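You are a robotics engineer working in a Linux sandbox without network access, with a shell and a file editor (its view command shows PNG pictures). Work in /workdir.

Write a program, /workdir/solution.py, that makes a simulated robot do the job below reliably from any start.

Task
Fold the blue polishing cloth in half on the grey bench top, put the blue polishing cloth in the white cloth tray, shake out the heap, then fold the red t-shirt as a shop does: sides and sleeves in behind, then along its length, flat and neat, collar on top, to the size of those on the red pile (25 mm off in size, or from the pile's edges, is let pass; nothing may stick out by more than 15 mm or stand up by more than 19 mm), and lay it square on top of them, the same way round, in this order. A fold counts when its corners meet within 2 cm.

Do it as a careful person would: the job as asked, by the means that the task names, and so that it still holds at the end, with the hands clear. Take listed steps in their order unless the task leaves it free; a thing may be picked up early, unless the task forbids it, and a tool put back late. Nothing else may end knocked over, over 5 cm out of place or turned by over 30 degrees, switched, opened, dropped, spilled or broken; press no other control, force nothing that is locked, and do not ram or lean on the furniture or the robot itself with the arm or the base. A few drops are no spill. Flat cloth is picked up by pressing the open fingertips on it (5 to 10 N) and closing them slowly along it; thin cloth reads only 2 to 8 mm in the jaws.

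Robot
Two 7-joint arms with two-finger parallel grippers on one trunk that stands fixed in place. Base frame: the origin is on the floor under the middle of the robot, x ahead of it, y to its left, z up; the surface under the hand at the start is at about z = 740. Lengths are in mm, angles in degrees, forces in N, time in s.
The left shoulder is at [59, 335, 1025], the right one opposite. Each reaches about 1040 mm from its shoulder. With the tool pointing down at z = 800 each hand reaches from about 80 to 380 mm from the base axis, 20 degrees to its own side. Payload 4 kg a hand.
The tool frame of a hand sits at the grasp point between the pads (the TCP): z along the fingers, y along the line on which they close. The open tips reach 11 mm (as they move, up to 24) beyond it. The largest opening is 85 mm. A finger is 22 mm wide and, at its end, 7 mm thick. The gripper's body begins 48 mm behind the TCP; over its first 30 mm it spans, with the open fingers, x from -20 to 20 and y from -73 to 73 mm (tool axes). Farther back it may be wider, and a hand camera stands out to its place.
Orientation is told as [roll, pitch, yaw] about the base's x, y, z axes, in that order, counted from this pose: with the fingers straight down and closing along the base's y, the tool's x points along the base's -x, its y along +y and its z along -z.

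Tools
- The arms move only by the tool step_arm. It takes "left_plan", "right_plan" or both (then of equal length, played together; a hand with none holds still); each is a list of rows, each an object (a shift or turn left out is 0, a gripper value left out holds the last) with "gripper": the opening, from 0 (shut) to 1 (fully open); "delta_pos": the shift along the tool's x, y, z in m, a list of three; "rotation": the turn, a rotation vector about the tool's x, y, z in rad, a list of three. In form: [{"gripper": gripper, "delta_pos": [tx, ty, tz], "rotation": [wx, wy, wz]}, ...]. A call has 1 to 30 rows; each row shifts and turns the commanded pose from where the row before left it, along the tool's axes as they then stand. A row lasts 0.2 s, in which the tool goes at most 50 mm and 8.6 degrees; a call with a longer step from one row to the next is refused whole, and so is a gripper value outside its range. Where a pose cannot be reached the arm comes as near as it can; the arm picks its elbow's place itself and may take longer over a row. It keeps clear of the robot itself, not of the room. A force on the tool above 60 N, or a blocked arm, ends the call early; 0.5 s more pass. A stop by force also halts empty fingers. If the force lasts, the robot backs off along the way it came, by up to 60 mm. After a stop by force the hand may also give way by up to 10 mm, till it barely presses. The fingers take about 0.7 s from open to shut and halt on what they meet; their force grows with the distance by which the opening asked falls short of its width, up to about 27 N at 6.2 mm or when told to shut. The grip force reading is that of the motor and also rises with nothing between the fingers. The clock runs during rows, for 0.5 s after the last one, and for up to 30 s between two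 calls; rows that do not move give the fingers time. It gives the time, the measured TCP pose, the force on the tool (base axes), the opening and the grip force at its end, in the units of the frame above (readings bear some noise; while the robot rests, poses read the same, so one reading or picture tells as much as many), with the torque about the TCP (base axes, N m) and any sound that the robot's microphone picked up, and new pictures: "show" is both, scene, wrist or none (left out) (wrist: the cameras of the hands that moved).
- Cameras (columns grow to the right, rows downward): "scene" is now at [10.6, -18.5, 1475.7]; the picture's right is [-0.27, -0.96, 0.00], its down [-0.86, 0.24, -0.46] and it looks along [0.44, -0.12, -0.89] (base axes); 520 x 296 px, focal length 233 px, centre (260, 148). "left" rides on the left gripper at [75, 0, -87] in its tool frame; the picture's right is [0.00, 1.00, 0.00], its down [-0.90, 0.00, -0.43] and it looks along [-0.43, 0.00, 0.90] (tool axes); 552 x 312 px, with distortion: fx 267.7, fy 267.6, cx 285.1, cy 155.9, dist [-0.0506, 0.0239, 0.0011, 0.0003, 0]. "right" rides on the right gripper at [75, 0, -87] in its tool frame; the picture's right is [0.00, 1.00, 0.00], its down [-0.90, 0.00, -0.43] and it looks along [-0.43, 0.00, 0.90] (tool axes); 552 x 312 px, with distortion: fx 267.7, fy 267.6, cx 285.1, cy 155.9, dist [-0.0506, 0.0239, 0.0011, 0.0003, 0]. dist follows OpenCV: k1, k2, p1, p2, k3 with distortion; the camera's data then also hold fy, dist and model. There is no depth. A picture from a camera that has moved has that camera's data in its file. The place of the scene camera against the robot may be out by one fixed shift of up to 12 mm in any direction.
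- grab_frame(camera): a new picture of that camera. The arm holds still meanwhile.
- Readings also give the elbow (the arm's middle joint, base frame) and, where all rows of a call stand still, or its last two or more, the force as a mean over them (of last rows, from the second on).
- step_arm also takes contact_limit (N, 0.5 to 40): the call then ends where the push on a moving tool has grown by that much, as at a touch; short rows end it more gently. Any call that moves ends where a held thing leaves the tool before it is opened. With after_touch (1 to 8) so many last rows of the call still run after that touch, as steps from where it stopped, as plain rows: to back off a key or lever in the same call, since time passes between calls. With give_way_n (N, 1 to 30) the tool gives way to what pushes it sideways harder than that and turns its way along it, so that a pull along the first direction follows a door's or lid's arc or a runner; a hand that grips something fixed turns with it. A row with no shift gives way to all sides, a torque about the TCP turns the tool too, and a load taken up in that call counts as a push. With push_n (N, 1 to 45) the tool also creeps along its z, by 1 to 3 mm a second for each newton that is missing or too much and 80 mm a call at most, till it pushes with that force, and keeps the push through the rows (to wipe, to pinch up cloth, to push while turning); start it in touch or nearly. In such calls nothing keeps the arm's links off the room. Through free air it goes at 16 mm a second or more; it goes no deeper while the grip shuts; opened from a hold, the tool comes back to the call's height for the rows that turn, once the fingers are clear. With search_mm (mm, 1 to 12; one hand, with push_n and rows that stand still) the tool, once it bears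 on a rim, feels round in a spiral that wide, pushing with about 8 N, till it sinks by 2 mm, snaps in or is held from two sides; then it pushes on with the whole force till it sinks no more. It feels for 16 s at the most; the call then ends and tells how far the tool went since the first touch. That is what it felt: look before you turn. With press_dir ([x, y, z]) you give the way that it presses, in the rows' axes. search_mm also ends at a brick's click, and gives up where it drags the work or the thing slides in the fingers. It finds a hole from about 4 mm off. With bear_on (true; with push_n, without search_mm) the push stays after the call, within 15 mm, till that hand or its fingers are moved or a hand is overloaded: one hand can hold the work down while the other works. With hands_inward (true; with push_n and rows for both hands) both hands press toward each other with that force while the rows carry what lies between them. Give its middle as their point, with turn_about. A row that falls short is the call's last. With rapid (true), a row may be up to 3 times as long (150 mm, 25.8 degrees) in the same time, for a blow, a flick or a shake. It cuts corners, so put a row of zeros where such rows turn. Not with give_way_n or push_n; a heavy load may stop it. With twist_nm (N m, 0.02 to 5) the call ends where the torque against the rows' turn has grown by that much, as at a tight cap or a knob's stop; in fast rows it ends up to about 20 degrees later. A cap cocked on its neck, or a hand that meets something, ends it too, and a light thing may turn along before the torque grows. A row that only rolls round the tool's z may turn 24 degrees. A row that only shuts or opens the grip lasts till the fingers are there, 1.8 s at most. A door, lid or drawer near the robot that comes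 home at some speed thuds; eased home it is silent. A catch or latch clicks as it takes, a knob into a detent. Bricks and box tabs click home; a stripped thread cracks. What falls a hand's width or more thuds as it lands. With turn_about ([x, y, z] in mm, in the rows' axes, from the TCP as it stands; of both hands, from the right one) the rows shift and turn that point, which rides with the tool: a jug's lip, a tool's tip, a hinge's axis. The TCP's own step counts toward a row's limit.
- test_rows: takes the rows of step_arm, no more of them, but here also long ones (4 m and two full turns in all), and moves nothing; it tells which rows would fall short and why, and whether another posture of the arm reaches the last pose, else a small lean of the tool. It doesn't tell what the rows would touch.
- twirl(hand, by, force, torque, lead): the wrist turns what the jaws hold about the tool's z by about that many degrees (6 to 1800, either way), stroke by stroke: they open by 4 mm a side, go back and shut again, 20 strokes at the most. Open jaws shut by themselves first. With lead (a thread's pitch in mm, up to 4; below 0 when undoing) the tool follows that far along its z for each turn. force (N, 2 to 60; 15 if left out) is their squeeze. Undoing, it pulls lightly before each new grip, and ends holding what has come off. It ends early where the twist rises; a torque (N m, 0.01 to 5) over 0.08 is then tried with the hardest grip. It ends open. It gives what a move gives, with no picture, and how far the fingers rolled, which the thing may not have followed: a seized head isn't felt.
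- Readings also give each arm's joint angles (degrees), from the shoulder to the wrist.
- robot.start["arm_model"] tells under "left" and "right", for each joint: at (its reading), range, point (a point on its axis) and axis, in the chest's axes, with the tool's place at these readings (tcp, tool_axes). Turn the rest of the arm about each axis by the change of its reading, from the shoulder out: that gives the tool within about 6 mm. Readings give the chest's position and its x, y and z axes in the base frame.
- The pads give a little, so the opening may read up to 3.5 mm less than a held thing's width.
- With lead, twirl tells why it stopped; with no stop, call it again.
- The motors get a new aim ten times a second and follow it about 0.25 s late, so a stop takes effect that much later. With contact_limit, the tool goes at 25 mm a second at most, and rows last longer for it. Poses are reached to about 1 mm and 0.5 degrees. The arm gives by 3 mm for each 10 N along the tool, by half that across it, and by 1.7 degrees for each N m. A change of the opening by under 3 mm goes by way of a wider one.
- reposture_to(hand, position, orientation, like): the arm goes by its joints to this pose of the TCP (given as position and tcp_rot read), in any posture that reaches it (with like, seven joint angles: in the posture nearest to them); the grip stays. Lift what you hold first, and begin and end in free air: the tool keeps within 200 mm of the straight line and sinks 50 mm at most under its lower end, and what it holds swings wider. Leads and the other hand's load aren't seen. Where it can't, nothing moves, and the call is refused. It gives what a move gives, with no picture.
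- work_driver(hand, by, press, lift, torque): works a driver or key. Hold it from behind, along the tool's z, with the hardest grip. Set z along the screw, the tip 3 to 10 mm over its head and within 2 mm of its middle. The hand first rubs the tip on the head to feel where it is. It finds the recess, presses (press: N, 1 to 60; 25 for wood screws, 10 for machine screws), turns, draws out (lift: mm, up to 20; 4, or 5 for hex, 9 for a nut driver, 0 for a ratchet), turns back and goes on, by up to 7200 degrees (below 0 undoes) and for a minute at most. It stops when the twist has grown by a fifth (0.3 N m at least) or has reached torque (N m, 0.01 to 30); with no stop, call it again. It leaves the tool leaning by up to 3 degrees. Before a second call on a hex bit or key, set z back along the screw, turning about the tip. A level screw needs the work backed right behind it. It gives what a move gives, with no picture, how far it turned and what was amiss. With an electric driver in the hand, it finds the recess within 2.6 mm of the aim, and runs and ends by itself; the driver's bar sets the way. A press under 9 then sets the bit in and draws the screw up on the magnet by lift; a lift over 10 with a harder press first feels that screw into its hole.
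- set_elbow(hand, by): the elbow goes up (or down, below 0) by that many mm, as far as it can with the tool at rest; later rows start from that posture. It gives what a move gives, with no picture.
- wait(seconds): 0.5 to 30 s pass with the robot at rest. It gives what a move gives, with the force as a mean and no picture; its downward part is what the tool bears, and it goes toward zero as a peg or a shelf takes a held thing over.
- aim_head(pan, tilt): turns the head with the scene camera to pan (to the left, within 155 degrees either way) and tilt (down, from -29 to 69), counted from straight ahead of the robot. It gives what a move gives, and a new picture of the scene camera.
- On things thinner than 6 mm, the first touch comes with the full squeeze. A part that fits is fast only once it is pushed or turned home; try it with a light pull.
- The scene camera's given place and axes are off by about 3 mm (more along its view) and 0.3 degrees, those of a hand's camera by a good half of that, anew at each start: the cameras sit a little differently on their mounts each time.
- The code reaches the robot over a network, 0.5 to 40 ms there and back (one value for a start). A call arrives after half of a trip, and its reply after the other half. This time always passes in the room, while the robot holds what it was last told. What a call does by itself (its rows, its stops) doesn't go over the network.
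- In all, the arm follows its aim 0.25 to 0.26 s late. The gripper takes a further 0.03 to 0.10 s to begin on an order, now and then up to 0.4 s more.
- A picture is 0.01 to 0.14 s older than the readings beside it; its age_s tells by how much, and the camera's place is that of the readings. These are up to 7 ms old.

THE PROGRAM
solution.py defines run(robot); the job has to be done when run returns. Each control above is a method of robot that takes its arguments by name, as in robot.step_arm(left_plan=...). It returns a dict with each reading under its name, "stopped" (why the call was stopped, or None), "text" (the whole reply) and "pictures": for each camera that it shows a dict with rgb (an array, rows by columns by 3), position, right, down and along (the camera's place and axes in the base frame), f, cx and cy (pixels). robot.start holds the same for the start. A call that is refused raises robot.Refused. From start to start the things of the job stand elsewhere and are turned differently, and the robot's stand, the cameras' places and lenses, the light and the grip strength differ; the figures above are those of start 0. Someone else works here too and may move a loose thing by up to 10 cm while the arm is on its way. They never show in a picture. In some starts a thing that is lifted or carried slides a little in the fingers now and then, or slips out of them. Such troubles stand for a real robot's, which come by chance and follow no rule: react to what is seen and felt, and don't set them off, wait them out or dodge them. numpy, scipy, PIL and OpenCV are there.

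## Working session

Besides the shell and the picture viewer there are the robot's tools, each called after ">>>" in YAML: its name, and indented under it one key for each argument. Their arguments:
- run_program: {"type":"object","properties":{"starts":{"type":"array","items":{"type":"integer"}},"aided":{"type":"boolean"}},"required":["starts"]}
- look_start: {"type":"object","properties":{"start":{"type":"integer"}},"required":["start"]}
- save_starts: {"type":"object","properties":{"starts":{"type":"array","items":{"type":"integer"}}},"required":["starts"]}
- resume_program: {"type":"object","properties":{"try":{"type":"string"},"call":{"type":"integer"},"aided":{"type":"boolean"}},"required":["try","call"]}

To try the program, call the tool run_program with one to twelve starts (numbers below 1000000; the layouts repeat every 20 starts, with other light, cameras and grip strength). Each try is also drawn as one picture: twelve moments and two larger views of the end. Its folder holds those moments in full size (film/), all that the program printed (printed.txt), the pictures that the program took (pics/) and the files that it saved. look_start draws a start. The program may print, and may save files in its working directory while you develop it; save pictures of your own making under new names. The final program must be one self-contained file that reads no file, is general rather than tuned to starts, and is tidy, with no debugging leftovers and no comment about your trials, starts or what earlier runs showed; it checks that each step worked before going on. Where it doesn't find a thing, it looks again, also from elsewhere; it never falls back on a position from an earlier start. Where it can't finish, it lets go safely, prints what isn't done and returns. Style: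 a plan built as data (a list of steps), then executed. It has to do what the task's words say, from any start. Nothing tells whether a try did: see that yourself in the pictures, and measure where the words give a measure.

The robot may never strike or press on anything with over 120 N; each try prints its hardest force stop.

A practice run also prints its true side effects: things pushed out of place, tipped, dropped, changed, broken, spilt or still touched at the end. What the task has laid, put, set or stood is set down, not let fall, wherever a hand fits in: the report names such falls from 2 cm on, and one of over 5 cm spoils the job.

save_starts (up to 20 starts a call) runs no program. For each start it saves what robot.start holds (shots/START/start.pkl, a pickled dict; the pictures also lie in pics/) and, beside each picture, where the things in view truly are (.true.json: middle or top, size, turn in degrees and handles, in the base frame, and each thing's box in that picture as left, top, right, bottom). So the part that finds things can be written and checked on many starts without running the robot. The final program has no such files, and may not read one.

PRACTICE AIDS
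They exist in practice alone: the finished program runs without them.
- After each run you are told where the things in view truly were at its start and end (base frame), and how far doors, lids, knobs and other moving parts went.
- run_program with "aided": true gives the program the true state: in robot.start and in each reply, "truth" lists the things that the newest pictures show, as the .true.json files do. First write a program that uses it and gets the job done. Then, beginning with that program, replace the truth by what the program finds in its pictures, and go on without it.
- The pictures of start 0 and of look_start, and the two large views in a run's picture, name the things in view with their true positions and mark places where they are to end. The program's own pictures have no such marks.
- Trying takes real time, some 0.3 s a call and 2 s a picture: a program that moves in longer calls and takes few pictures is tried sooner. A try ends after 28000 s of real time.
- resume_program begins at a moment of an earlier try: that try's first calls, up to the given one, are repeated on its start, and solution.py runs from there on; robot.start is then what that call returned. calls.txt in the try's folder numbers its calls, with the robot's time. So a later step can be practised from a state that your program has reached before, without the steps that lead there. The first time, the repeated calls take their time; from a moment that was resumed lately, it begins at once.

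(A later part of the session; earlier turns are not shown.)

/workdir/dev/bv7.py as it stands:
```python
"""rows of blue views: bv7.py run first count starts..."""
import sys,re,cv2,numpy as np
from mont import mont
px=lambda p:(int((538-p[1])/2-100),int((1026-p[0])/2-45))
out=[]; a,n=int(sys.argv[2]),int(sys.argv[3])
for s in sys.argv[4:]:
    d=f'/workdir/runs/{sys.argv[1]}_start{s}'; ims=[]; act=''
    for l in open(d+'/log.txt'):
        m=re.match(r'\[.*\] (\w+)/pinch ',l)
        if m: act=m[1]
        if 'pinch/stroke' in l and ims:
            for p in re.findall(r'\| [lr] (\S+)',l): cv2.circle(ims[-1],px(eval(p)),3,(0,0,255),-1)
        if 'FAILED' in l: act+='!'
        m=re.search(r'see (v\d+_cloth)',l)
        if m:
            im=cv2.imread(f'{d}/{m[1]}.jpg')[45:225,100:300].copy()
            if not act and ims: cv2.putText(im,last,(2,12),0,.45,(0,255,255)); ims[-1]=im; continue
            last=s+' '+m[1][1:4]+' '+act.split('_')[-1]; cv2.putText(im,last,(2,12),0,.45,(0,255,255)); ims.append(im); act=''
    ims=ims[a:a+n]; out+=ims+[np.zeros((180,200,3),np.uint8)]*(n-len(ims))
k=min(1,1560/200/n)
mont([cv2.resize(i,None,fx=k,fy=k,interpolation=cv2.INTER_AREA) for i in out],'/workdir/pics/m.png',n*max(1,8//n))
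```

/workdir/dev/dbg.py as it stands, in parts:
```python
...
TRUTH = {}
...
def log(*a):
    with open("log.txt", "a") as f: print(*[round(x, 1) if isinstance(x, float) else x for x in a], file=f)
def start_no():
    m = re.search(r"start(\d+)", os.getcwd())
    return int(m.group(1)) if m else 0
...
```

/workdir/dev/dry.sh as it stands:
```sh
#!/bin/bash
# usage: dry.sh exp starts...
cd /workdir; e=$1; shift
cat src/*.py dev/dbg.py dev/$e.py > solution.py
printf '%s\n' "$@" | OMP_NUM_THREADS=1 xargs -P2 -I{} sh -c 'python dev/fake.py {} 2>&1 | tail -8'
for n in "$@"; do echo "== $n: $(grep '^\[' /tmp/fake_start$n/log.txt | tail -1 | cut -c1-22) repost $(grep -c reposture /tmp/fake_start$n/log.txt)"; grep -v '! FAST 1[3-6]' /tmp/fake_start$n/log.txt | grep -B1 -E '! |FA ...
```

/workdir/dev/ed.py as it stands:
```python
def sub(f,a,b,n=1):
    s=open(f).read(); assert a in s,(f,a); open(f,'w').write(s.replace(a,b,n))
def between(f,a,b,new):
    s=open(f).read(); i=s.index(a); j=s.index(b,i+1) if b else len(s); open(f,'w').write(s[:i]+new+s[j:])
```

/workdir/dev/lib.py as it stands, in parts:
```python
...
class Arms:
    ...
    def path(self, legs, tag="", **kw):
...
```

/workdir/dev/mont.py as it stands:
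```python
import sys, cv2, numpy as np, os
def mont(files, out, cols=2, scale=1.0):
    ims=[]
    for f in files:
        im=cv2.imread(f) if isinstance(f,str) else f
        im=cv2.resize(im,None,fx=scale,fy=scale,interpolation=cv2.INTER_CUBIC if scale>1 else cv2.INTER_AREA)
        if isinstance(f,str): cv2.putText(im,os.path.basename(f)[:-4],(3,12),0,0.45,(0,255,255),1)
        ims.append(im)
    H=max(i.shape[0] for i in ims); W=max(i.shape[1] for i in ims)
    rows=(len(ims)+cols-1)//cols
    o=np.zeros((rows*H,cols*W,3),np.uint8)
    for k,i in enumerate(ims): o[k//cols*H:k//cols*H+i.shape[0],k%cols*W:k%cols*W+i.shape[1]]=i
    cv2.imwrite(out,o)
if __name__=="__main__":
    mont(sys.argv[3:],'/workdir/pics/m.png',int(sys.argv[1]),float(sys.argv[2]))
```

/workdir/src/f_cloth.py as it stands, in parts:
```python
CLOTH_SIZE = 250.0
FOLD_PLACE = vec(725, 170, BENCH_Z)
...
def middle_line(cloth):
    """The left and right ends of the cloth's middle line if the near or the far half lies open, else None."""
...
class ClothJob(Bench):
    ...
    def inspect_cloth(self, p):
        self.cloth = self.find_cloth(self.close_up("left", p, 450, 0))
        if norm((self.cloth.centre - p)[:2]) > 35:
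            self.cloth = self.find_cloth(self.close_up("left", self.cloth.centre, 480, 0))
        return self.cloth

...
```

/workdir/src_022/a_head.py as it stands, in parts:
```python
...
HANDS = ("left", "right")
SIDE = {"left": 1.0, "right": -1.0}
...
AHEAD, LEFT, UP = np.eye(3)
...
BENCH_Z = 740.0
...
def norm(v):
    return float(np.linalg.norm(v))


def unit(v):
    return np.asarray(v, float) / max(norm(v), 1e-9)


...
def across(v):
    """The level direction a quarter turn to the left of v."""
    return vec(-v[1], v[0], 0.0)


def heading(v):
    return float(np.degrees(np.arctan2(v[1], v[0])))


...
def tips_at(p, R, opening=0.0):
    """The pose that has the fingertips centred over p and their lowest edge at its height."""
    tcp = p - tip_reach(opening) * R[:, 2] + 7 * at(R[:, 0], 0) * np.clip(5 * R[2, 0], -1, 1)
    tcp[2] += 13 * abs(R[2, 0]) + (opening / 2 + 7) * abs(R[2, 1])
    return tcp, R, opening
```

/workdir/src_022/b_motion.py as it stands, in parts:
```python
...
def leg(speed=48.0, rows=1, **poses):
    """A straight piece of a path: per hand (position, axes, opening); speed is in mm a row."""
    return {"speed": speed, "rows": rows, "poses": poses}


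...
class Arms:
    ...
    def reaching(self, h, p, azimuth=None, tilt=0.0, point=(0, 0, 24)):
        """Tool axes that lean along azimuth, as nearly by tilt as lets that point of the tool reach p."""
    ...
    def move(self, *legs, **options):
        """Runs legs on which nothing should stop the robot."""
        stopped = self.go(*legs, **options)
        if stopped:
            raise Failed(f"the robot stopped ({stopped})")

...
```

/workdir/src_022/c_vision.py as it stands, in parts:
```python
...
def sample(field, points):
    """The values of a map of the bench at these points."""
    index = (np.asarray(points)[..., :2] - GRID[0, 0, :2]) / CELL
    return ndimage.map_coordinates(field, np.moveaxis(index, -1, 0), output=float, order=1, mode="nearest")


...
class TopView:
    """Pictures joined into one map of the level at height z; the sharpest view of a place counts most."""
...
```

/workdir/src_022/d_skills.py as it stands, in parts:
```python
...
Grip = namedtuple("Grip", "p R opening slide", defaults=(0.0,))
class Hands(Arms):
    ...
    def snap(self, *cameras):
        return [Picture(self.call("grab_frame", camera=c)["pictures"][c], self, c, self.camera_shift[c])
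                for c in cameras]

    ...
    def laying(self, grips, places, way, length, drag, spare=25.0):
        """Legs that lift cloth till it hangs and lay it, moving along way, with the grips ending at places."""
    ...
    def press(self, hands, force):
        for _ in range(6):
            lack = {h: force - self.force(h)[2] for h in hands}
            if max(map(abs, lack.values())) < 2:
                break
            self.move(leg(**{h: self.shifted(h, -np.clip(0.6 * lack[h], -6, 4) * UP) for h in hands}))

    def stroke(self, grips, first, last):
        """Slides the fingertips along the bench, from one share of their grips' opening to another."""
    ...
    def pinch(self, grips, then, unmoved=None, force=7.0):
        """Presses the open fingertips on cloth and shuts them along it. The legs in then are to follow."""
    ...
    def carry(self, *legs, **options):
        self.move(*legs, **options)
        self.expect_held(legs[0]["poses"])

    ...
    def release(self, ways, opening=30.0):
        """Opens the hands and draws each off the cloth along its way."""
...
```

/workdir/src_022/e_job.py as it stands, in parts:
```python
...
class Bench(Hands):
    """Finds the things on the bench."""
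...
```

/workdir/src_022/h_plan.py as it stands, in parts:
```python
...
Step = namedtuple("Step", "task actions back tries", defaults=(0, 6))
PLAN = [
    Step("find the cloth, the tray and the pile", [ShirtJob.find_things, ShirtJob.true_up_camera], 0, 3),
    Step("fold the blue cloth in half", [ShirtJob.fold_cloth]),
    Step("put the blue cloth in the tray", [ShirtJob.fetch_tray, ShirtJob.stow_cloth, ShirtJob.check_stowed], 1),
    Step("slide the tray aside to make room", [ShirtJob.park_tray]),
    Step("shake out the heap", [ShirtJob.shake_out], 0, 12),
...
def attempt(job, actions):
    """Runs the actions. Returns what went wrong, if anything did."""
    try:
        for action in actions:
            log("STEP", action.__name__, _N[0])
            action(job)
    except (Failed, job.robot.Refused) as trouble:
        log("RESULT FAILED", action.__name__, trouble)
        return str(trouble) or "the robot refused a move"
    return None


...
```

>>> run_program:
  starts: [144,145,146,147]
  aided: true

```text
start 144: the program ran to its end; ended at 125 s after 83 calls; force stops 0; side effects: none; picture: runs/024_start144/film.png
truly, at the start (base frame, mm): blue polishing cloth middle [722.0, 288.0, 741.0], its own corners [[594.0, 419.0, 742.0], [589.0, 169.0, 741.0], [842.0, 162.0, 741.0], [846.0, 412.0, 741.0]], 100% lying open; grey bench top top [598.0, -165.0, 740.0], turned -90.0 degrees; white cloth tray top [350.0, 286.0, 744.0], turned -81.0 degrees; red t-shirt middle [462.0, -157.0, 794.0], its own corners (two of the hem, then the upper outer ends) [[380.0, -118.0, 742.0], [405.0, -136.0, 742.0], [374.0, -205.0, 766.0], [385.0, -198.0, 741.0]], the middle of its top edge [492.0, -167.0, 827.0], 10% lying open; white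 cloth tray middle [350.0, 286.0, 752.0], turned -81.0 degrees
truly, at the end (base frame, mm): blue polishing cloth middle [836.0, 166.0, 742.0], its own corners [[958.0, 237.0, 741.0], [828.0, 23.0, 741.0], [834.0, 37.0, 743.0], [933.0, 266.0, 742.0]], 55% lying open; grey bench top top [598.0, -165.0, 740.0], turned -90.0 degrees; white cloth tray top [350.0, 286.0, 744.0], turned -81.0 degrees; red t-shirt middle [462.0, -157.0, 794.0], its own corners (two of the hem, then the upper outer ends) [[380.0, -118.0, 742.0], [405.0, -136.0, 742.0], [374.0, -205.0, 766.0], [385.0, -198.0, 741.0]], the middle of its top edge [492.0, -167.0, 827.0], 10% lying open
The job is done.

start 145: the program ran to its end; ended at 129 s after 85 calls; force stops 0; side effects: none; picture: runs/024_start145/film.png
truly, at the start (base frame, mm): blue polishing cloth middle [722.0, 288.0, 741.0], its own corners [[594.0, 419.0, 742.0], [589.0, 170.0, 741.0], [842.0, 163.0, 741.0], [846.0, 412.0, 741.0]], 100% lying open; white cloth tray top [354.0, 212.0, 744.0], turned -93.0 degrees; red t-shirt middle [462.0, -132.0, 784.0], its own corners (two of the hem, then the upper outer ends) [[368.0, -140.0, 743.0], [472.0, -114.0, 742.0], [381.0, -258.0, 752.0], [393.0, -73.0, 741.0]], the middle of its top edge [571.0, -164.0, 744.0], 12% lying open; white cloth tray middle [354.0, 212.0, 752.0], turned -93.0 degrees
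truly, at the end (base frame, mm): blue polishing cloth middle [698.0, 163.0, 742.0], its own corners [[668.0, 299.0, 741.0], [807.0, 98.0, 741.0], [817.0, 84.0, 741.0], [698.0, 300.0, 741.0]], 59% lying open; grey bench top top [598.0, -165.0, 740.0], turned -90.0 degrees; white cloth tray top [354.0, 212.0, 744.0], turned -93.0 degrees; red t-shirt middle [462.0, -132.0, 784.0], its own corners (two of the hem, then the upper outer ends) [[368.0, -140.0, 743.0], [472.0, -114.0, 742.0], [381.0, -258.0, 752.0], [393.0, -73.0, 741.0]], the middle of its top edge [571.0, -164.0, 744.0], 12% lying open
The job is done.

start 146: the program ran to its end; ended at 121 s after 77 calls; force stops 0; side effects: none; picture: runs/024_start146/film.png
truly, at the start (base frame, mm): blue polishing cloth middle [722.0, 288.0, 741.0], its own corners [[594.0, 419.0, 742.0], [589.0, 170.0, 741.0], [842.0, 163.0, 741.0], [846.0, 412.0, 741.0]], 100% lying open; grey bench top top [598.0, -165.0, 740.0], turned -90.0 degrees; white cloth tray top [439.0, 267.0, 744.0], turned -94.0 degrees; red t-shirt middle [478.0, -178.0, 784.0], its own corners (two of the hem, then the upper outer ends) [[572.0, -170.0, 743.0], [468.0, -196.0, 742.0], [559.0, -52.0, 752.0], [547.0, -237.0, 741.0]], the middle of its top edge [369.0, -146.0, 744.0], 12% lying open; white cloth tray middle [439.0, 267.0, 752.0], turned -94.0 degrees
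truly, at the end (base frame, mm): blue polishing cloth middle [839.0, 161.0, 742.0], its own corners [[965.0, 225.0, 741.0], [821.0, 20.0, 741.0], [832.0, 34.0, 742.0], [942.0, 257.0, 741.0]], 55% lying open; grey bench top top [598.0, -165.0, 740.0], turned -90.0 degrees; white cloth tray top [439.0, 267.0, 744.0], turned -94.0 degrees; red t-shirt middle [478.0, -178.0, 784.0], its own corners (two of the hem, then the upper outer ends) [[572.0, -170.0, 743.0], [468.0, -196.0, 742.0], [559.0, -52.0, 752.0], [547.0, -237.0, 741.0]], the middle of its top edge [369.0, -146.0, 744.0], 12% lying open
The job is done.

start 147: the program ran to its end; ended at 165 s after 84 calls; force stops 0; side effects: none; picture: runs/024_start147/film.png
truly, at the start (base frame, mm): blue polishing cloth middle [722.0, 288.0, 741.0], its own corners [[594.0, 419.0, 742.0], [589.0, 169.0, 741.0], [842.0, 162.0, 741.0], [846.0, 412.0, 741.0]], 100% lying open; grey bench top top [598.0, -165.0, 740.0], turned -90.0 degrees; white cloth tray top [414.0, 218.0, 744.0], turned -70.0 degrees; red t-shirt middle [478.0, -178.0, 784.0], its own corners (two of the hem, then the upper outer ends) [[572.0, -170.0, 743.0], [468.0, -196.0, 742.0], [559.0, -53.0, 752.0], [547.0, -237.0, 741.0]], the middle of its top edge [369.0, -146.0, 744.0], 12% lying open; white cloth tray middle [414.0, 218.0, 752.0], turned -70.0 degrees
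truly, at the end (base frame, mm): blue polishing cloth middle [725.0, 157.0, 742.0], its own corners [[707.0, 297.0, 741.0], [827.0, 83.0, 741.0], [837.0, 69.0, 741.0], [736.0, 294.0, 742.0]], 59% lying open; grey bench top top [598.0, -165.0, 740.0], turned -90.0 degrees; white cloth tray top [414.0, 218.0, 744.0], turned -70.0 degrees; red t-shirt middle [478.0, -178.0, 784.0], its own corners (two of the hem, then the upper outer ends) [[572.0, -170.0, 743.0], [468.0, -196.0, 742.0], [559.0, -53.0, 752.0], [547.0, -237.0, 741.0]], the middle of its top edge [369.0, -146.0, 744.0], 12% lying open; white cloth tray middle [414.0, 218.0, 752.0], turned -70.0 degrees
The job is done.
```

```bash
cd /workdir; grep -h 'RESULT' runs/024_start14[4-7]/log.txt | cut -c8-; cd dev; python bv7.py 024 1 8 144 145 146 147
```

```text
camera 2.7 0.8 721.9 287.9 100.1
rub 4 35 F 0.1 [ 0. -0.  0.] gap 37.0 37.0 moved [0. 0. 0. 0.]
rub 2.5 35 F -0.2 [-0.  1.  0.] gap 37.0 36.0 moved [ 8. -1. -1.  9.]
rub 1 35 F 4.4 [-1.  0.  5.] gap 36.0 34.0 moved [23. -4. -1. 25.]
rub -1 35 F -0.1 [ 0.  0. -0.] gap 34.0 33.0 moved [ 3.  0. -1.  4.]
rub 2.5 85 F 1.2 [-1. -0.  2.] gap 33.0 31.0 moved [21. -6. -4. 23.]
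rub 1 85 F 1.2 [-1. -0.  2.] gap 31.0 28.0 moved [21. -5. -3. 24.]
rub -1.5 85 F 4.6 [-2.  0.  7.] gap 28.0 25.0 moved [21. -3. -1. 24.]
camera 0.5 -0.7 722.1 287.6 99.8
rub 4 35 F 0.4 [-1. -0.  0.] gap -31.0 -31.0 moved [-23.   0.   2. -23.]
rub 2.5 35 F 2.4 [1. 1. 3.] gap -31.0 -30.0 moved [-23.  -9.  -8. -24.]
rub 1 35 F 2.9 [1. 0. 2.] gap -30.0 -30.0 moved [-23.  -9.  -8. -23.]
rub -1 35 F 6.6 [1. 2. 6.] gap -30.0 -29.0 moved [-24. -11. -10. -25.]
rub 2.5 85 F 3.1 [2. 1. 4.] gap -29.0 -30.0 moved [-24.  -2.  -1. -23.]
rub 1 85 F 3.4 [ 1. -0.  4.] gap -30.0 -30.0 moved [-22.  -3.  -1. -22.]
rub -1.5 85 F 6.4 [2. 1. 6.] gap -30.0 -30.0 moved [-22.  -4.  -3. -22.]
camera -2.3 1.2 721.6 288.3 99.6
rub 4 85 F -0.3 [ 0. -0.  0.] gap 38.0 37.0 moved [0. 0. 0. 1.]
rub 2.5 85 F 0.0 [1. 0. 1.] gap 37.0 36.0 moved [10. -2. -2. 11.]
rub 1 85 F 1.2 [-0. -0.  2.] gap 36.0 34.0 moved [22. -5. -2. 24.]
rub -1 85 F 4.1 [-1.  0.  4.] gap 34.0 31.0 moved [20. -2. -2. 23.]
rub 2.5 35 F 2.3 [-1.  1.  4.] gap 31.0 28.0 moved [17. -7. -4. 20.]
rub 1 35 F 1.4 [-1.  1.  4.] gap 28.0 25.0 moved [18. -5. -3. 21.]
rub -1.5 35 F 5.0 [-1.  1.  5.] gap 25.0 23.0 moved [18. -4. -3. 20.]
camera -0.6 1.4 721.7 288.0 100.0
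rub 4 85 F 0.3 [ 0. -1. -1.] gap -28.0 -30.0 moved [-21.   2.   3. -19.]
rub 2.5 85 F -0.5 [ 1.  1. -0.] gap -30.0 -31.0 moved [-2.  1.  1. -1.]
rub 1 85 F -0.1 [ 0. -0.  1.] gap -31.0 -31.0 moved [-13.   1.   2. -13.]
rub -1 85 F 3.6 [2. 0. 4.] gap -31.0 -30.0 moved [-23.  -1.   1. -24.]
rub 2.5 35 F 0.8 [0. 0. 1.] gap -30.0 -31.0 moved [-21.   0.   1. -20.]
rub 1 35 F 3.2 [2. 0. 5.] gap -31.0 -29.0 moved [-22.  -9.  -7. -24.]
rub -1.5 35 F 9.3 [ 3.  0. 10.] gap -29.0 -29.0 moved [-22. -14. -13. -22.]
```

```bash
cd /workdir; for d in runs/01[0-9]_start* runs/02[012]_start*; do sed -n '1,/STEP park_tray/p' $d/log.txt 2>/dev/null | grep -m1 -E 'FAILED' | sed "s|^RESULT FAILED|${d#runs/}|" | cut -c1-110; done
cat > dev/e18.py <<'E'

_v = start_no() % 6
Bench.time_left = lambda j: 9999
def lopsided(self, h, p, way):
    along = np.arange(-150.0, 151.0)
    blue = along[sample(TopView(self.snap(h), BENCH_Z + 2).blue, p + along[:, None] * way) > 0.5]
    return (blue.min(initial=0) + blue.max(initial=0)) / 2
def test(j):
    cloth = j.inspect_cloth(j.cloth.centre)
    for k, off in enumerate([(-6, -6, 0), (-5.5, 5.5, 0), (-7, 0), (6, 0), (5, 6, -6, 0), (-5, -5, -5, 0)][_v]):
        ends = middle_line(cloth)
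        if ends is None: return log("RESULT not open")
        line, half = unit(ends[0] - ends[1]), norm(ends[0] - ends[1]) / 2 - 20
        points = {h: ends.mean(0) + SIDE[h] * half * line - (1.7 + SIDE[h] + off * (h == "left")) * across(line) for h in HANDS}
        grips = {h: Grip(p, j.reaching(h, p, heading(line)), 33) for h, p in points.items()}
        places = {h: FOLD_PLACE + 12 * AHEAD + SIDE[h] * half * LEFT for h in HANDS}
        legs = j.laying(grips, places, -AHEAD, CLOTH_SIZE / 2 - 18, 25)
        j.pinch(grips, legs, None, 8)
        def raised(z, v=20): return leg(v, **{h: tips_at(g.p + z * UP, g.R) for h, g in grips.items()})
        out = []
        for z in (25, 45, 65)[:2 + (_v % 2)]:
            j.carry(raised(z))
            seen = [lopsided(j, h, points[h], -across(line)) for h in HANDS]
            if TRUTH:
                C = np.array(TRUTH["blue polishing cloth"]["own_corners"])
                out += [z, np.array(seen), np.array([((C[0] + C[3]) / 2 - points["left"]) @ -across(line), ((C[1] + C[2]) / 2 - points["right"]) @ -across(line)])]
        if off == 0:
            j.carry(*legs); j.release({h: -0.5 * AHEAD for h in HANDS}, 24)
        else:
            j.move(raised(12), raised(1, 5))
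            j.press(HANDS, 4)
            j.stroke({h: g._replace(opening=42) for h, g in grips.items()}, 0, 1)
            j.release({h: 0 * UP for h in HANDS}, 42)
        cloth = j.inspect_cloth(cloth.centre)
        if TRUTH:
            T = TRUTH["blue polishing cloth"]; C = np.array(T["own_corners"])
            log("RESULT off", off, *out, "gap", (C[0] - C[3])[0], (C[1] - C[2])[0], T["top_z"])
PLAN[1:] = [Step("test", [test], 0, 1)]
E
LINES_MAX=8 dev/dry.sh e18 146
```

```text
012_start15 stow_cloth the robot stopped (stopped in row 3 (right hand): the held thing left the tool; the com
012_start18 stow_cloth the robot stopped (stopped in row 4 (right hand): the held thing left the tool; the com
013_start20 stow_cloth the left hand holds nothing
013_start21 stow_cloth the robot stopped (stopped in row 3 (right hand): the held thing left the tool; the com
013_start22 stow_cloth the left hand holds nothing
013_start23 stow_cloth the robot stopped (stopped in row 4 (right hand): the held thing left the tool; the com
013_start24 stow_cloth the left hand holds nothing
013_start25 stow_cloth the left hand holds nothing
013_start26 stow_cloth the right hand holds nothing
013_start27 stow_cloth the right hand holds nothing
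013_start28 stow_cloth the left hand holds nothing
013_start29 stow_cloth the left hand holds nothing
013_start30 stow_cloth the robot stopped (stopped in row 3 (right hand): the held thing left the tool; the com
013_start31 stow_cloth the right hand holds nothing
014_start32 fold_cloth the robot stopped (stopped in row 3 (left hand): the held thing left the tool; the comm
014_start33 stow_cloth the right hand holds nothing
014_start34 fold_cloth the blue cloth does not come to lie folded
014_start35 fold_cloth the robot stopped (stopped in row 3 (right hand): the held thing left the tool; the com
014_start36 stow_cloth the left hand holds nothing
014_start37 fold_cloth the robot stopped (stopped in row 7 (right hand): the held thing left the tool; the com
014_start38 fold_cloth the robot stopped (stopped in row 12 (left hand): the held thing left the tool; the com
014_start39 stow_cloth the right hand holds nothing
014_start40 fold_cloth the left hand holds nothing
014_start41 fold_cloth the left hand holds nothing
014_start42 fold_cloth the robot stopped (stopped in row 10 (right hand): the held thing left the tool; the co
014_start43 stow_cloth the right hand holds nothing
015_start51 fold_cloth the robot stopped (stopped in row 3 (left hand): the held thing left the tool; the comm
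015_start54 check_stowed the blue cloth does not lie folded in the tray
016_start60 the left hand holds nothing
016_start61 the left hand holds nothing
016_start62 the blue cloth does not lie folded in the tray
016_start63 the left hand holds nothing
016_start64 the left hand holds nothing
016_start65 the left hand holds nothing
016_start66 the left hand holds nothing
016_start67 the left hand holds nothing
016_start69 the left hand holds nothing
016_start70 the blue cloth does not lie folded in the tray
016_start71 the blue cloth does not lie folded in the tray
017_start72 the robot stopped (stopped in row 4 (right hand): the held thing left the tool; the commanded pose
017_start73 the left hand holds nothing
017_start75 the robot stopped (stopped in row 4 (right hand): the held thing left the tool; the commanded pose
017_start76 the robot stopped (stopped in row 3 (right hand): the held thing left the tool; the commanded pose
017_start77 the left hand holds nothing
017_start82 the robot stopped (stopped in row 3 (left hand): the held thing left the tool; the commanded pose 
017_start83 the cloth is no longer where it was seen
018_start93 check_stowed the blue cloth does not lie folded in the tray
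020_start110 fold_cloth the left hand holds nothing
020_start117 fold_cloth the robot stopped (stopped in row 4 (right hand): the held thing left the tool; the co
020_start118 stow_cloth the left hand holds nothing
021_start131 stow_cloth the left hand holds nothing
022_start142 fold_cloth the left hand holds nothing
The job is done.
== 146: [55 4s t=83.2] close_u repost 4
```

>>> run_program:
  starts: [144,145,146,147,148,149]
  aided: true

```text
start 144: the program ran to its end; ended at 41 s after 31 calls; force stops 0; side effects: none; picture: runs/025_start144/film.png
truly, at the start (base frame, mm): blue polishing cloth middle [722.0, 288.0, 741.0], its own corners [[594.0, 419.0, 742.0], [589.0, 169.0, 741.0], [842.0, 162.0, 741.0], [846.0, 412.0, 741.0]], 100% lying open; grey bench top top [598.0, -165.0, 740.0], turned -90.0 degrees; white cloth tray top [350.0, 286.0, 744.0], turned -81.0 degrees; red t-shirt middle [462.0, -157.0, 794.0], its own corners (two of the hem, then the upper outer ends) [[380.0, -118.0, 742.0], [405.0, -136.0, 742.0], [374.0, -205.0, 766.0], [385.0, -198.0, 741.0]], the middle of its top edge [492.0, -167.0, 827.0], 10% lying open; white cloth tray middle [350.0, 286.0, 752.0], turned -81.0 degrees
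truly, at the end (base frame, mm): blue polishing cloth middle [723.0, 287.0, 741.0], its own corners [[595.0, 416.0, 742.0], [594.0, 167.0, 741.0], [844.0, 164.0, 741.0], [845.0, 412.0, 741.0]], 100% lying open; grey bench top top [598.0, -165.0, 740.0], turned -90.0 degrees; white cloth tray top [350.0, 286.0, 744.0], turned -81.0 degrees; red t-shirt middle [462.0, -157.0, 794.0], its own corners (two of the hem, then the upper outer ends) [[380.0, -118.0, 742.0], [405.0, -136.0, 742.0], [374.0, -205.0, 766.0], [385.0, -198.0, 741.0]], the middle of its top edge [492.0, -167.0, 827.0], 10% lying open; white cloth tray middle [350.0, 286.0, 752.0], turned -81.0 degrees
Could not test: the left hand holds nothing.
Not done:

start 145: the program ran to its end; ended at 62 s after 43 calls; force stops 0; side effects: none; picture: runs/025_start145/film.png
truly, at the start (base frame, mm): blue polishing cloth middle [722.0, 288.0, 741.0], its own corners [[594.0, 419.0, 742.0], [589.0, 170.0, 741.0], [842.0, 163.0, 741.0], [846.0, 412.0, 741.0]], 100% lying open; white cloth tray top [354.0, 212.0, 744.0], turned -93.0 degrees; red t-shirt middle [462.0, -132.0, 784.0], its own corners (two of the hem, then the upper outer ends) [[368.0, -140.0, 743.0], [472.0, -114.0, 742.0], [381.0, -258.0, 752.0], [393.0, -73.0, 741.0]], the middle of its top edge [571.0, -164.0, 744.0], 12% lying open; white cloth tray middle [354.0, 212.0, 752.0], turned -93.0 degrees
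truly, at the end (base frame, mm): blue polishing cloth middle [741.0, 284.0, 744.0], its own corners [[651.0, 417.0, 742.0], [654.0, 167.0, 741.0], [801.0, 148.0, 741.0], [847.0, 393.0, 741.0]], 73% lying open; grey bench top top [598.0, -165.0, 740.0], turned -90.0 degrees; white cloth tray top [354.0, 212.0, 744.0], turned -93.0 degrees; red t-shirt middle [462.0, -132.0, 784.0], its own corners (two of the hem, then the upper outer ends) [[368.0, -140.0, 743.0], [472.0, -114.0, 742.0], [381.0, -258.0, 752.0], [393.0, -73.0, 741.0]], the middle of its top edge [571.0, -164.0, 744.0], 12% lying open
The job is done.

start 146: the program ran to its end; ended at 41 s after 30 calls; force stops 0; side effects: none; picture: runs/025_start146/film.png
truly, at the start (base frame, mm): blue polishing cloth middle [722.0, 288.0, 741.0], its own corners [[594.0, 419.0, 742.0], [589.0, 170.0, 741.0], [842.0, 163.0, 741.0], [846.0, 412.0, 741.0]], 100% lying open; grey bench top top [598.0, -165.0, 740.0], turned -90.0 degrees; white cloth tray top [439.0, 267.0, 744.0], turned -94.0 degrees; red t-shirt middle [478.0, -178.0, 784.0], its own corners (two of the hem, then the upper outer ends) [[572.0, -170.0, 743.0], [468.0, -196.0, 742.0], [559.0, -52.0, 752.0], [547.0, -237.0, 741.0]], the middle of its top edge [369.0, -146.0, 744.0], 12% lying open; white cloth tray middle [439.0, 267.0, 752.0], turned -94.0 degrees
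truly, at the end (base frame, mm): blue polishing cloth middle [715.0, 286.0, 741.0], its own corners [[590.0, 417.0, 742.0], [584.0, 168.0, 741.0], [834.0, 160.0, 741.0], [839.0, 409.0, 741.0]], 100% lying open; grey bench top top [598.0, -165.0, 740.0], turned -90.0 degrees; white cloth tray top [439.0, 267.0, 744.0], turned -94.0 degrees; red t-shirt middle [478.0, -178.0, 784.0], its own corners (two of the hem, then the upper outer ends) [[572.0, -170.0, 743.0], [468.0, -196.0, 742.0], [559.0, -52.0, 752.0], [547.0, -237.0, 741.0]], the middle of its top edge [369.0, -146.0, 744.0], 12% lying open; white cloth tray middle [439.0, 267.0, 752.0], turned -94.0 degrees
Could not test: the left hand holds nothing.
Not done:

start 147: the program ran to its end; ended at 111 s after 68 calls; force stops 0; side effects: none; picture: runs/025_start147/film.png
truly, at the start (base frame, mm): blue polishing cloth middle [722.0, 288.0, 741.0], its own corners [[594.0, 419.0, 742.0], [589.0, 169.0, 741.0], [842.0, 162.0, 741.0], [846.0, 412.0, 741.0]], 100% lying open; grey bench top top [598.0, -165.0, 740.0], turned -90.0 degrees; white cloth tray top [414.0, 218.0, 744.0], turned -70.0 degrees; red t-shirt middle [478.0, -178.0, 784.0], its own corners (two of the hem, then the upper outer ends) [[572.0, -170.0, 743.0], [468.0, -196.0, 742.0], [559.0, -53.0, 752.0], [547.0, -237.0, 741.0]], the middle of its top edge [369.0, -146.0, 744.0], 12% lying open; white cloth tray middle [414.0, 218.0, 752.0], turned -70.0 degrees
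truly, at the end (base frame, mm): blue polishing cloth middle [777.0, 174.0, 743.0], its own corners [[823.0, 306.0, 741.0], [846.0, 57.0, 741.0], [849.0, 63.0, 743.0], [804.0, 307.0, 743.0]], 50% lying open; grey bench top top [598.0, -165.0, 740.0], turned -90.0 degrees; white cloth tray top [414.0, 218.0, 744.0], turned -70.0 degrees; red t-shirt middle [478.0, -178.0, 784.0], its own corners (two of the hem, then the upper outer ends) [[572.0, -170.0, 743.0], [468.0, -196.0, 742.0], [559.0, -53.0, 752.0], [547.0, -237.0, 741.0]], the middle of its top edge [369.0, -146.0, 744.0], 12% lying open
The job is done.

start 148: the program ran to its end; ended at 43 s after 32 calls; force stops 0; side effects: none; picture: runs/025_start148/film.png
truly, at the start (base frame, mm): blue polishing cloth middle [722.0, 288.0, 741.0], its own corners [[594.0, 419.0, 742.0], [589.0, 169.0, 741.0], [842.0, 162.0, 741.0], [846.0, 412.0, 741.0]], 100% lying open; grey bench top top [598.0, -165.0, 740.0], turned -90.0 degrees; white cloth tray top [349.0, 229.0, 744.0], turned -94.0 degrees; red t-shirt middle [477.0, -154.0, 794.0], its own corners (two of the hem, then the upper outer ends) [[560.0, -193.0, 742.0], [535.0, -175.0, 742.0], [566.0, -105.0, 766.0], [555.0, -113.0, 741.0]], the middle of its top edge [448.0, -144.0, 827.0], 10% lying open; white cloth tray middle [349.0, 229.0, 752.0], turned -94.0 degrees
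truly, at the end (base frame, mm): blue polishing cloth middle [726.0, 282.0, 743.0], its own corners [[621.0, 413.0, 742.0], [617.0, 163.0, 741.0], [817.0, 152.0, 741.0], [842.0, 400.0, 741.0]], 88% lying open; grey bench top top [598.0, -165.0, 740.0], turned -90.0 degrees; white cloth tray top [349.0, 229.0, 744.0], turned -94.0 degrees; red t-shirt middle [477.0, -154.0, 794.0], its own corners (two of the hem, then the upper outer ends) [[560.0, -193.0, 742.0], [535.0, -175.0, 742.0], [566.0, -105.0, 766.0], [555.0, -113.0, 741.0]], the middle of its top edge [448.0, -144.0, 827.0], 10% lying open; white cloth tray middle [349.0, 229.0, 752.0], turned -94.0 degrees
Could not test: the robot stopped (stopped in row 2 (left hand): the held thing left the tool; the commanded pose is now the measured one).
Not done:

start 149: the program ran to its end; ended at 88 s after 45 calls; force stops 0; side effects: none; picture: runs/025_start149/film.png
truly, at the start (base frame, mm): blue polishing cloth middle [722.0, 288.0, 741.0], its own corners [[594.0, 419.0, 742.0], [589.0, 169.0, 741.0], [842.0, 162.0, 741.0], [846.0, 412.0, 741.0]], 100% lying open; white cloth tray top [411.0, 205.0, 744.0], turned -113.0 degrees; red t-shirt middle [462.0, -133.0, 784.0], its own corners (two of the hem, then the upper outer ends) [[368.0, -140.0, 743.0], [472.0, -114.0, 742.0], [381.0, -258.0, 752.0], [393.0, -73.0, 741.0]], the middle of its top edge [571.0, -164.0, 744.0], 12% lying open; white cloth tray middle [411.0, 205.0, 752.0], turned -113.0 degrees
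truly, at the end (base frame, mm): blue polishing cloth middle [739.0, 286.0, 745.0], its own corners [[653.0, 413.0, 742.0], [656.0, 163.0, 741.0], [812.0, 163.0, 741.0], [814.0, 410.0, 741.0]], 67% lying open; grey bench top top [598.0, -165.0, 740.0], turned -90.0 degrees; white cloth tray top [411.0, 205.0, 744.0], turned -113.0 degrees; red t-shirt middle [462.0, -133.0, 784.0], its own corners (two of the hem, then the upper outer ends) [[368.0, -140.0, 743.0], [472.0, -114.0, 742.0], [381.0, -258.0, 752.0], [393.0, -73.0, 741.0]], the middle of its top edge [571.0, -164.0, 744.0], 12% lying open; white cloth tray middle [411.0, 205.0, 752.0], turned -113.0 degrees
The job is done.
```

```bash
cd /workdir; grep -h 'RESULT' runs/025_start14[4-9]/log.txt | cut -c8- | sed -E 's/\. / /g; s/\.\]/]/g; s/ +/ /g; s/camera.*/--/'; cd dev; python bv7.py 025 1 4 144 145 146 147 148 149
```

```text
--
FAILED test the left hand holds nothing
--
off -5.5 25 [14 2] [10 1] 45 [16 44] [12 3] 65 [18 0] [14 2] gap -196.0 -147.0 762.0
not open
--
FAILED test the left hand holds nothing
--
off 6 25 [-4 4] [-7 3] 45 [-4 6] [-7 5] 65 [-2 0] [-5 5] gap -173.0 -188.0 761.0
off 0 25 [-2 2] [-8 1] 45 [-8 0] [-14 2] 65 [-14 0] [-20 4] gap 19.0 -3.0 767.0
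--
FAILED test the robot stopped (stopped in row 2 (left hand): the held thing left the tool; the commanded pose is now the measured one)
--
off -5 25 [16 6] [13 4] 45 [14 4] [12 3] 65 [14 0] [9 4] gap -161.0 -156.0 770.0
not open
```

View /workdir/pics/m.png

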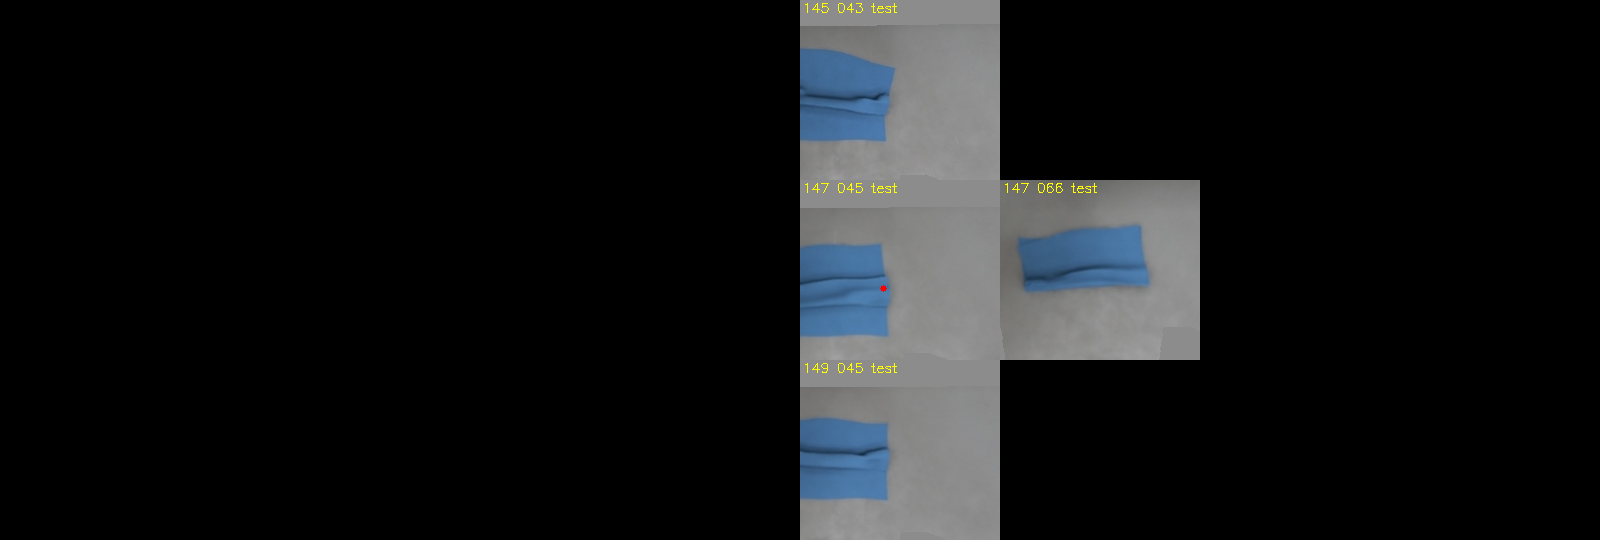

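```bash
cd /workdir; python - <<'E'
import sys; sys.path.insert(0,'dev')
from ed import *
f='dev/e18.py'
sub(f,"% 6","% 8")
sub(f,"enumerate([(-6, -6, 0), (-5.5, 5.5, 0), (-7, 0), (6, 0), (5, 6, -6, 0), (-5, -5, -5, 0)][_v])","enumerate([(-4.5, 4.5, -6.5, 6.5)[_v % 4]])")
sub(f,"(1.7 + SIDE[h] + off","(1.0 + 0.3 * SIDE[h] + off")
sub(f,"j.reaching(h, p, heading(line)), 33)","j.reaching(h, p, heading(line), (-38, 38)[_v // 4] * (h == 'left')), 33)")
sub(f,"(25, 45, 65)[:2 + (_v % 2)]","(20,)")
sub(f,"if off == 0:","log('RESULT tilt', *[np.degrees(np.arccos(-g.R[2, 2])) for g in grips.values()])\n        if True:")
E
LINES_MAX=8 dev/dry.sh e18 144 148
```

```text
The job is done.
The job is done.
== 144: [34 3s t=67.9] close_u repost 5
== 148: [32 3s t=49.6] close_u repost 1
```

>>> run_program:
  starts: [144,145,146,147,148,149,150,151]
  aided: true

```text
start 144: the program ran to its end; ended at 55 s after 36 calls; force stops 0; side effects: none; picture: runs/026_start144/film.png
truly, at the start (base frame, mm): blue polishing cloth middle [722.0, 288.0, 741.0], its own corners [[594.0, 419.0, 742.0], [589.0, 169.0, 741.0], [842.0, 162.0, 741.0], [846.0, 412.0, 741.0]], 100% lying open; grey bench top top [598.0, -165.0, 740.0], turned -90.0 degrees; white cloth tray top [350.0, 286.0, 744.0], turned -81.0 degrees; red t-shirt middle [462.0, -157.0, 794.0], its own corners (two of the hem, then the upper outer ends) [[380.0, -118.0, 742.0], [405.0, -136.0, 742.0], [374.0, -205.0, 766.0], [385.0, -198.0, 741.0]], the middle of its top edge [492.0, -167.0, 827.0], 10% lying open; white cloth tray middle [350.0, 286.0, 752.0], turned -81.0 degrees
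truly, at the end (base frame, mm): blue polishing cloth middle [788.0, 168.0, 742.0], its own corners [[853.0, 294.0, 741.0], [843.0, 44.0, 741.0], [840.0, 43.0, 743.0], [849.0, 292.0, 743.0]], 53% lying open; grey bench top top [598.0, -165.0, 740.0], turned -90.0 degrees; white cloth tray top [350.0, 286.0, 744.0], turned -81.0 degrees; red t-shirt middle [462.0, -157.0, 794.0], its own corners (two of the hem, then the upper outer ends) [[380.0, -118.0, 742.0], [405.0, -136.0, 742.0], [374.0, -205.0, 766.0], [385.0, -198.0, 741.0]], the middle of its top edge [492.0, -167.0, 827.0], 10% lying open
The job is done.

start 145: the program ran to its end; ended at 54 s after 32 calls; force stops 0; side effects: none; picture: runs/026_start145/film.png
truly, at the start (base frame, mm): blue polishing cloth middle [722.0, 288.0, 741.0], its own corners [[594.0, 419.0, 742.0], [589.0, 170.0, 741.0], [842.0, 163.0, 741.0], [846.0, 412.0, 741.0]], 100% lying open; white cloth tray top [354.0, 212.0, 744.0], turned -93.0 degrees; red t-shirt middle [462.0, -132.0, 784.0], its own corners (two of the hem, then the upper outer ends) [[368.0, -140.0, 743.0], [472.0, -114.0, 742.0], [381.0, -258.0, 752.0], [393.0, -73.0, 741.0]], the middle of its top edge [571.0, -164.0, 744.0], 12% lying open; white cloth tray middle [354.0, 212.0, 752.0], turned -93.0 degrees
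truly, at the end (base frame, mm): blue polishing cloth middle [722.0, 286.0, 742.0], its own corners [[602.0, 411.0, 742.0], [612.0, 162.0, 741.0], [821.0, 160.0, 741.0], [834.0, 409.0, 741.0]], 92% lying open; grey bench top top [598.0, -165.0, 740.0], turned -90.0 degrees; white cloth tray top [354.0, 212.0, 744.0], turned -93.0 degrees; red t-shirt middle [462.0, -132.0, 784.0], its own corners (two of the hem, then the upper outer ends) [[368.0, -140.0, 743.0], [472.0, -114.0, 742.0], [381.0, -258.0, 752.0], [393.0, -73.0, 741.0]], the middle of its top edge [571.0, -164.0, 744.0], 12% lying open; white cloth tray middle [354.0, 212.0, 752.0], turned -93.0 degrees
Could not test: the robot stopped (stopped in row 2 (left hand): the held thing left the tool; the commanded pose is now the measured one).
Not done:

start 146: the program ran to its end; ended at 50 s after 37 calls; force stops 0; side effects: none; picture: runs/026_start146/film.png
truly, at the start (base frame, mm): blue polishing cloth middle [722.0, 288.0, 741.0], its own corners [[594.0, 419.0, 742.0], [589.0, 170.0, 741.0], [842.0, 163.0, 741.0], [846.0, 412.0, 741.0]], 100% lying open; grey bench top top [598.0, -165.0, 740.0], turned -90.0 degrees; white cloth tray top [439.0, 267.0, 744.0], turned -94.0 degrees; red t-shirt middle [478.0, -178.0, 784.0], its own corners (two of the hem, then the upper outer ends) [[572.0, -170.0, 743.0], [468.0, -196.0, 742.0], [559.0, -52.0, 752.0], [547.0, -237.0, 741.0]], the middle of its top edge [369.0, -146.0, 744.0], 12% lying open; white cloth tray middle [439.0, 267.0, 752.0], turned -94.0 degrees
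truly, at the end (base frame, mm): blue polishing cloth middle [781.0, 177.0, 745.0], its own corners [[800.0, 319.0, 741.0], [843.0, 73.0, 741.0], [846.0, 49.0, 741.0], [849.0, 298.0, 741.0]], 57% lying open; grey bench top top [598.0, -165.0, 740.0], turned -90.0 degrees; white cloth tray top [439.0, 267.0, 744.0], turned -94.0 degrees; red t-shirt middle [478.0, -178.0, 784.0], its own corners (two of the hem, then the upper outer ends) [[572.0, -170.0, 743.0], [468.0, -196.0, 742.0], [559.0, -52.0, 752.0], [547.0, -237.0, 741.0]], the middle of its top edge [369.0, -146.0, 744.0], 12% lying open
The job is done.

start 147: the program ran to its end; ended at 88 s after 39 calls; force stops 0; side effects: none; picture: runs/026_start147/film.png
truly, at the start (base frame, mm): blue polishing cloth middle [722.0, 288.0, 741.0], its own corners [[594.0, 419.0, 742.0], [589.0, 169.0, 741.0], [842.0, 162.0, 741.0], [846.0, 412.0, 741.0]], 100% lying open; grey bench top top [598.0, -165.0, 740.0], turned -90.0 degrees; white cloth tray top [414.0, 218.0, 744.0], turned -70.0 degrees; red t-shirt middle [478.0, -178.0, 784.0], its own corners (two of the hem, then the upper outer ends) [[572.0, -170.0, 743.0], [468.0, -196.0, 742.0], [559.0, -53.0, 752.0], [547.0, -237.0, 741.0]], the middle of its top edge [369.0, -146.0, 744.0], 12% lying open; white cloth tray middle [414.0, 218.0, 752.0], turned -70.0 degrees
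truly, at the end (base frame, mm): blue polishing cloth middle [782.0, 171.0, 743.0], its own corners [[810.0, 310.0, 741.0], [847.0, 63.0, 741.0], [849.0, 46.0, 741.0], [846.0, 295.0, 741.0]], 56% lying open; grey bench top top [598.0, -165.0, 740.0], turned -90.0 degrees; white cloth tray top [414.0, 218.0, 744.0], turned -70.0 degrees; red t-shirt middle [478.0, -178.0, 784.0], its own corners (two of the hem, then the upper outer ends) [[572.0, -170.0, 743.0], [468.0, -196.0, 742.0], [559.0, -53.0, 752.0], [547.0, -237.0, 741.0]], the middle of its top edge [369.0, -146.0, 744.0], 12% lying open
The job is done.

start 148: the program ran to its end; ended at 49 s after 35 calls; force stops 0; side effects: none; picture: runs/026_start148/film.png
truly, at the start (base frame, mm): blue polishing cloth middle [722.0, 288.0, 741.0], its own corners [[594.0, 419.0, 742.0], [589.0, 169.0, 741.0], [842.0, 162.0, 741.0], [846.0, 412.0, 741.0]], 100% lying open; grey bench top top [598.0, -165.0, 740.0], turned -90.0 degrees; white cloth tray top [349.0, 229.0, 744.0], turned -94.0 degrees; red t-shirt middle [477.0, -154.0, 794.0], its own corners (two of the hem, then the upper outer ends) [[560.0, -193.0, 742.0], [535.0, -175.0, 742.0], [566.0, -105.0, 766.0], [555.0, -113.0, 741.0]], the middle of its top edge [448.0, -144.0, 827.0], 10% lying open; white cloth tray middle [349.0, 229.0, 752.0], turned -94.0 degrees
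truly, at the end (base frame, mm): blue polishing cloth middle [770.0, 175.0, 743.0], its own corners [[781.0, 313.0, 741.0], [844.0, 71.0, 741.0], [848.0, 57.0, 742.0], [822.0, 304.0, 741.0]], 55% lying open; grey bench top top [598.0, -165.0, 740.0], turned -90.0 degrees; white cloth tray top [349.0, 229.0, 744.0], turned -94.0 degrees; red t-shirt middle [477.0, -154.0, 794.0], its own corners (two of the hem, then the upper outer ends) [[560.0, -193.0, 742.0], [535.0, -175.0, 742.0], [566.0, -105.0, 766.0], [555.0, -113.0, 741.0]], the middle of its top edge [448.0, -144.0, 827.0], 10% lying open
The job is done.

start 149: the program ran to its end; ended at 86 s after 37 calls; force stops 0; side effects: none; picture: runs/026_start149/film.png
truly, at the start (base frame, mm): blue polishing cloth middle [722.0, 288.0, 741.0], its own corners [[594.0, 419.0, 742.0], [589.0, 169.0, 741.0], [842.0, 162.0, 741.0], [846.0, 412.0, 741.0]], 100% lying open; white cloth tray top [411.0, 205.0, 744.0], turned -113.0 degrees; red t-shirt middle [462.0, -133.0, 784.0], its own corners (two of the hem, then the upper outer ends) [[368.0, -140.0, 743.0], [472.0, -114.0, 742.0], [381.0, -258.0, 752.0], [393.0, -73.0, 741.0]], the middle of its top edge [571.0, -164.0, 744.0], 12% lying open; white cloth tray middle [411.0, 205.0, 752.0], turned -113.0 degrees
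truly, at the end (base frame, mm): blue polishing cloth middle [788.0, 170.0, 742.0], its own corners [[843.0, 299.0, 741.0], [847.0, 49.0, 741.0], [849.0, 48.0, 743.0], [844.0, 297.0, 743.0]], 54% lying open; grey bench top top [598.0, -165.0, 740.0], turned -90.0 degrees; white cloth tray top [411.0, 205.0, 744.0], turned -113.0 degrees; red t-shirt middle [462.0, -133.0, 784.0], its own corners (two of the hem, then the upper outer ends) [[368.0, -140.0, 743.0], [472.0, -114.0, 742.0], [381.0, -258.0, 752.0], [393.0, -73.0, 741.0]], the middle of its top edge [571.0, -164.0, 744.0], 12% lying open
The job is done.

start 150: the program ran to its end; ended at 52 s after 37 calls; force stops 0; side effects: none; picture: runs/026_start150/film.png
truly, at the start (base frame, mm): blue polishing cloth middle [722.0, 288.0, 741.0], its own corners [[594.0, 419.0, 742.0], [589.0, 169.0, 741.0], [842.0, 162.0, 741.0], [846.0, 412.0, 741.0]], 100% lying open; grey bench top top [598.0, -165.0, 740.0], turned -90.0 degrees; white cloth tray top [400.0, 196.0, 744.0], turned -70.0 degrees; red t-shirt middle [462.0, -157.0, 794.0], its own corners (two of the hem, then the upper outer ends) [[380.0, -118.0, 742.0], [405.0, -136.0, 742.0], [374.0, -205.0, 766.0], [385.0, -198.0, 741.0]], the middle of its top edge [492.0, -167.0, 827.0], 10% lying open; white cloth tray middle [400.0, 196.0, 752.0], turned -70.0 degrees
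truly, at the end (base frame, mm): blue polishing cloth middle [786.0, 167.0, 743.0], its own corners [[841.0, 298.0, 741.0], [844.0, 50.0, 741.0], [843.0, 40.0, 742.0], [846.0, 289.0, 743.0]], 54% lying open; grey bench top top [598.0, -165.0, 740.0], turned -90.0 degrees; white cloth tray top [400.0, 196.0, 744.0], turned -70.0 degrees; red t-shirt middle [462.0, -157.0, 794.0], its own corners (two of the hem, then the upper outer ends) [[380.0, -118.0, 742.0], [405.0, -136.0, 742.0], [374.0, -205.0, 766.0], [385.0, -198.0, 741.0]], the middle of its top edge [492.0, -167.0, 827.0], 10% lying open
The job is done.

start 151: the program ran to its end; ended at 49 s after 35 calls; force stops 0; side effects: none; picture: runs/026_start151/film.png
truly, at the start (base frame, mm): blue polishing cloth middle [722.0, 288.0, 741.0], its own corners [[594.0, 419.0, 742.0], [589.0, 169.0, 741.0], [842.0, 162.0, 741.0], [846.0, 412.0, 741.0]], 100% lying open; grey bench top top [598.0, -165.0, 740.0], turned -90.0 degrees; white cloth tray top [369.0, 262.0, 744.0], turned -89.0 degrees; red t-shirt middle [462.0, -133.0, 784.0], its own corners (two of the hem, then the upper outer ends) [[368.0, -140.0, 743.0], [472.0, -114.0, 742.0], [381.0, -258.0, 752.0], [393.0, -73.0, 741.0]], the middle of its top edge [571.0, -164.0, 744.0], 12% lying open; white cloth tray middle [369.0, 262.0, 752.0], turned -89.0 degrees
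truly, at the end (base frame, mm): blue polishing cloth middle [782.0, 170.0, 744.0], its own corners [[825.0, 303.0, 741.0], [846.0, 54.0, 741.0], [846.0, 48.0, 743.0], [839.0, 297.0, 742.0]], 53% lying open; grey bench top top [598.0, -165.0, 740.0], turned -90.0 degrees; white cloth tray top [369.0, 262.0, 744.0], turned -89.0 degrees; red t-shirt middle [462.0, -133.0, 784.0], its own corners (two of the hem, then the upper outer ends) [[368.0, -140.0, 743.0], [472.0, -114.0, 742.0], [381.0, -258.0, 752.0], [393.0, -73.0, 741.0]], the middle of its top edge [571.0, -164.0, 744.0], 12% lying open
The job is done.
```

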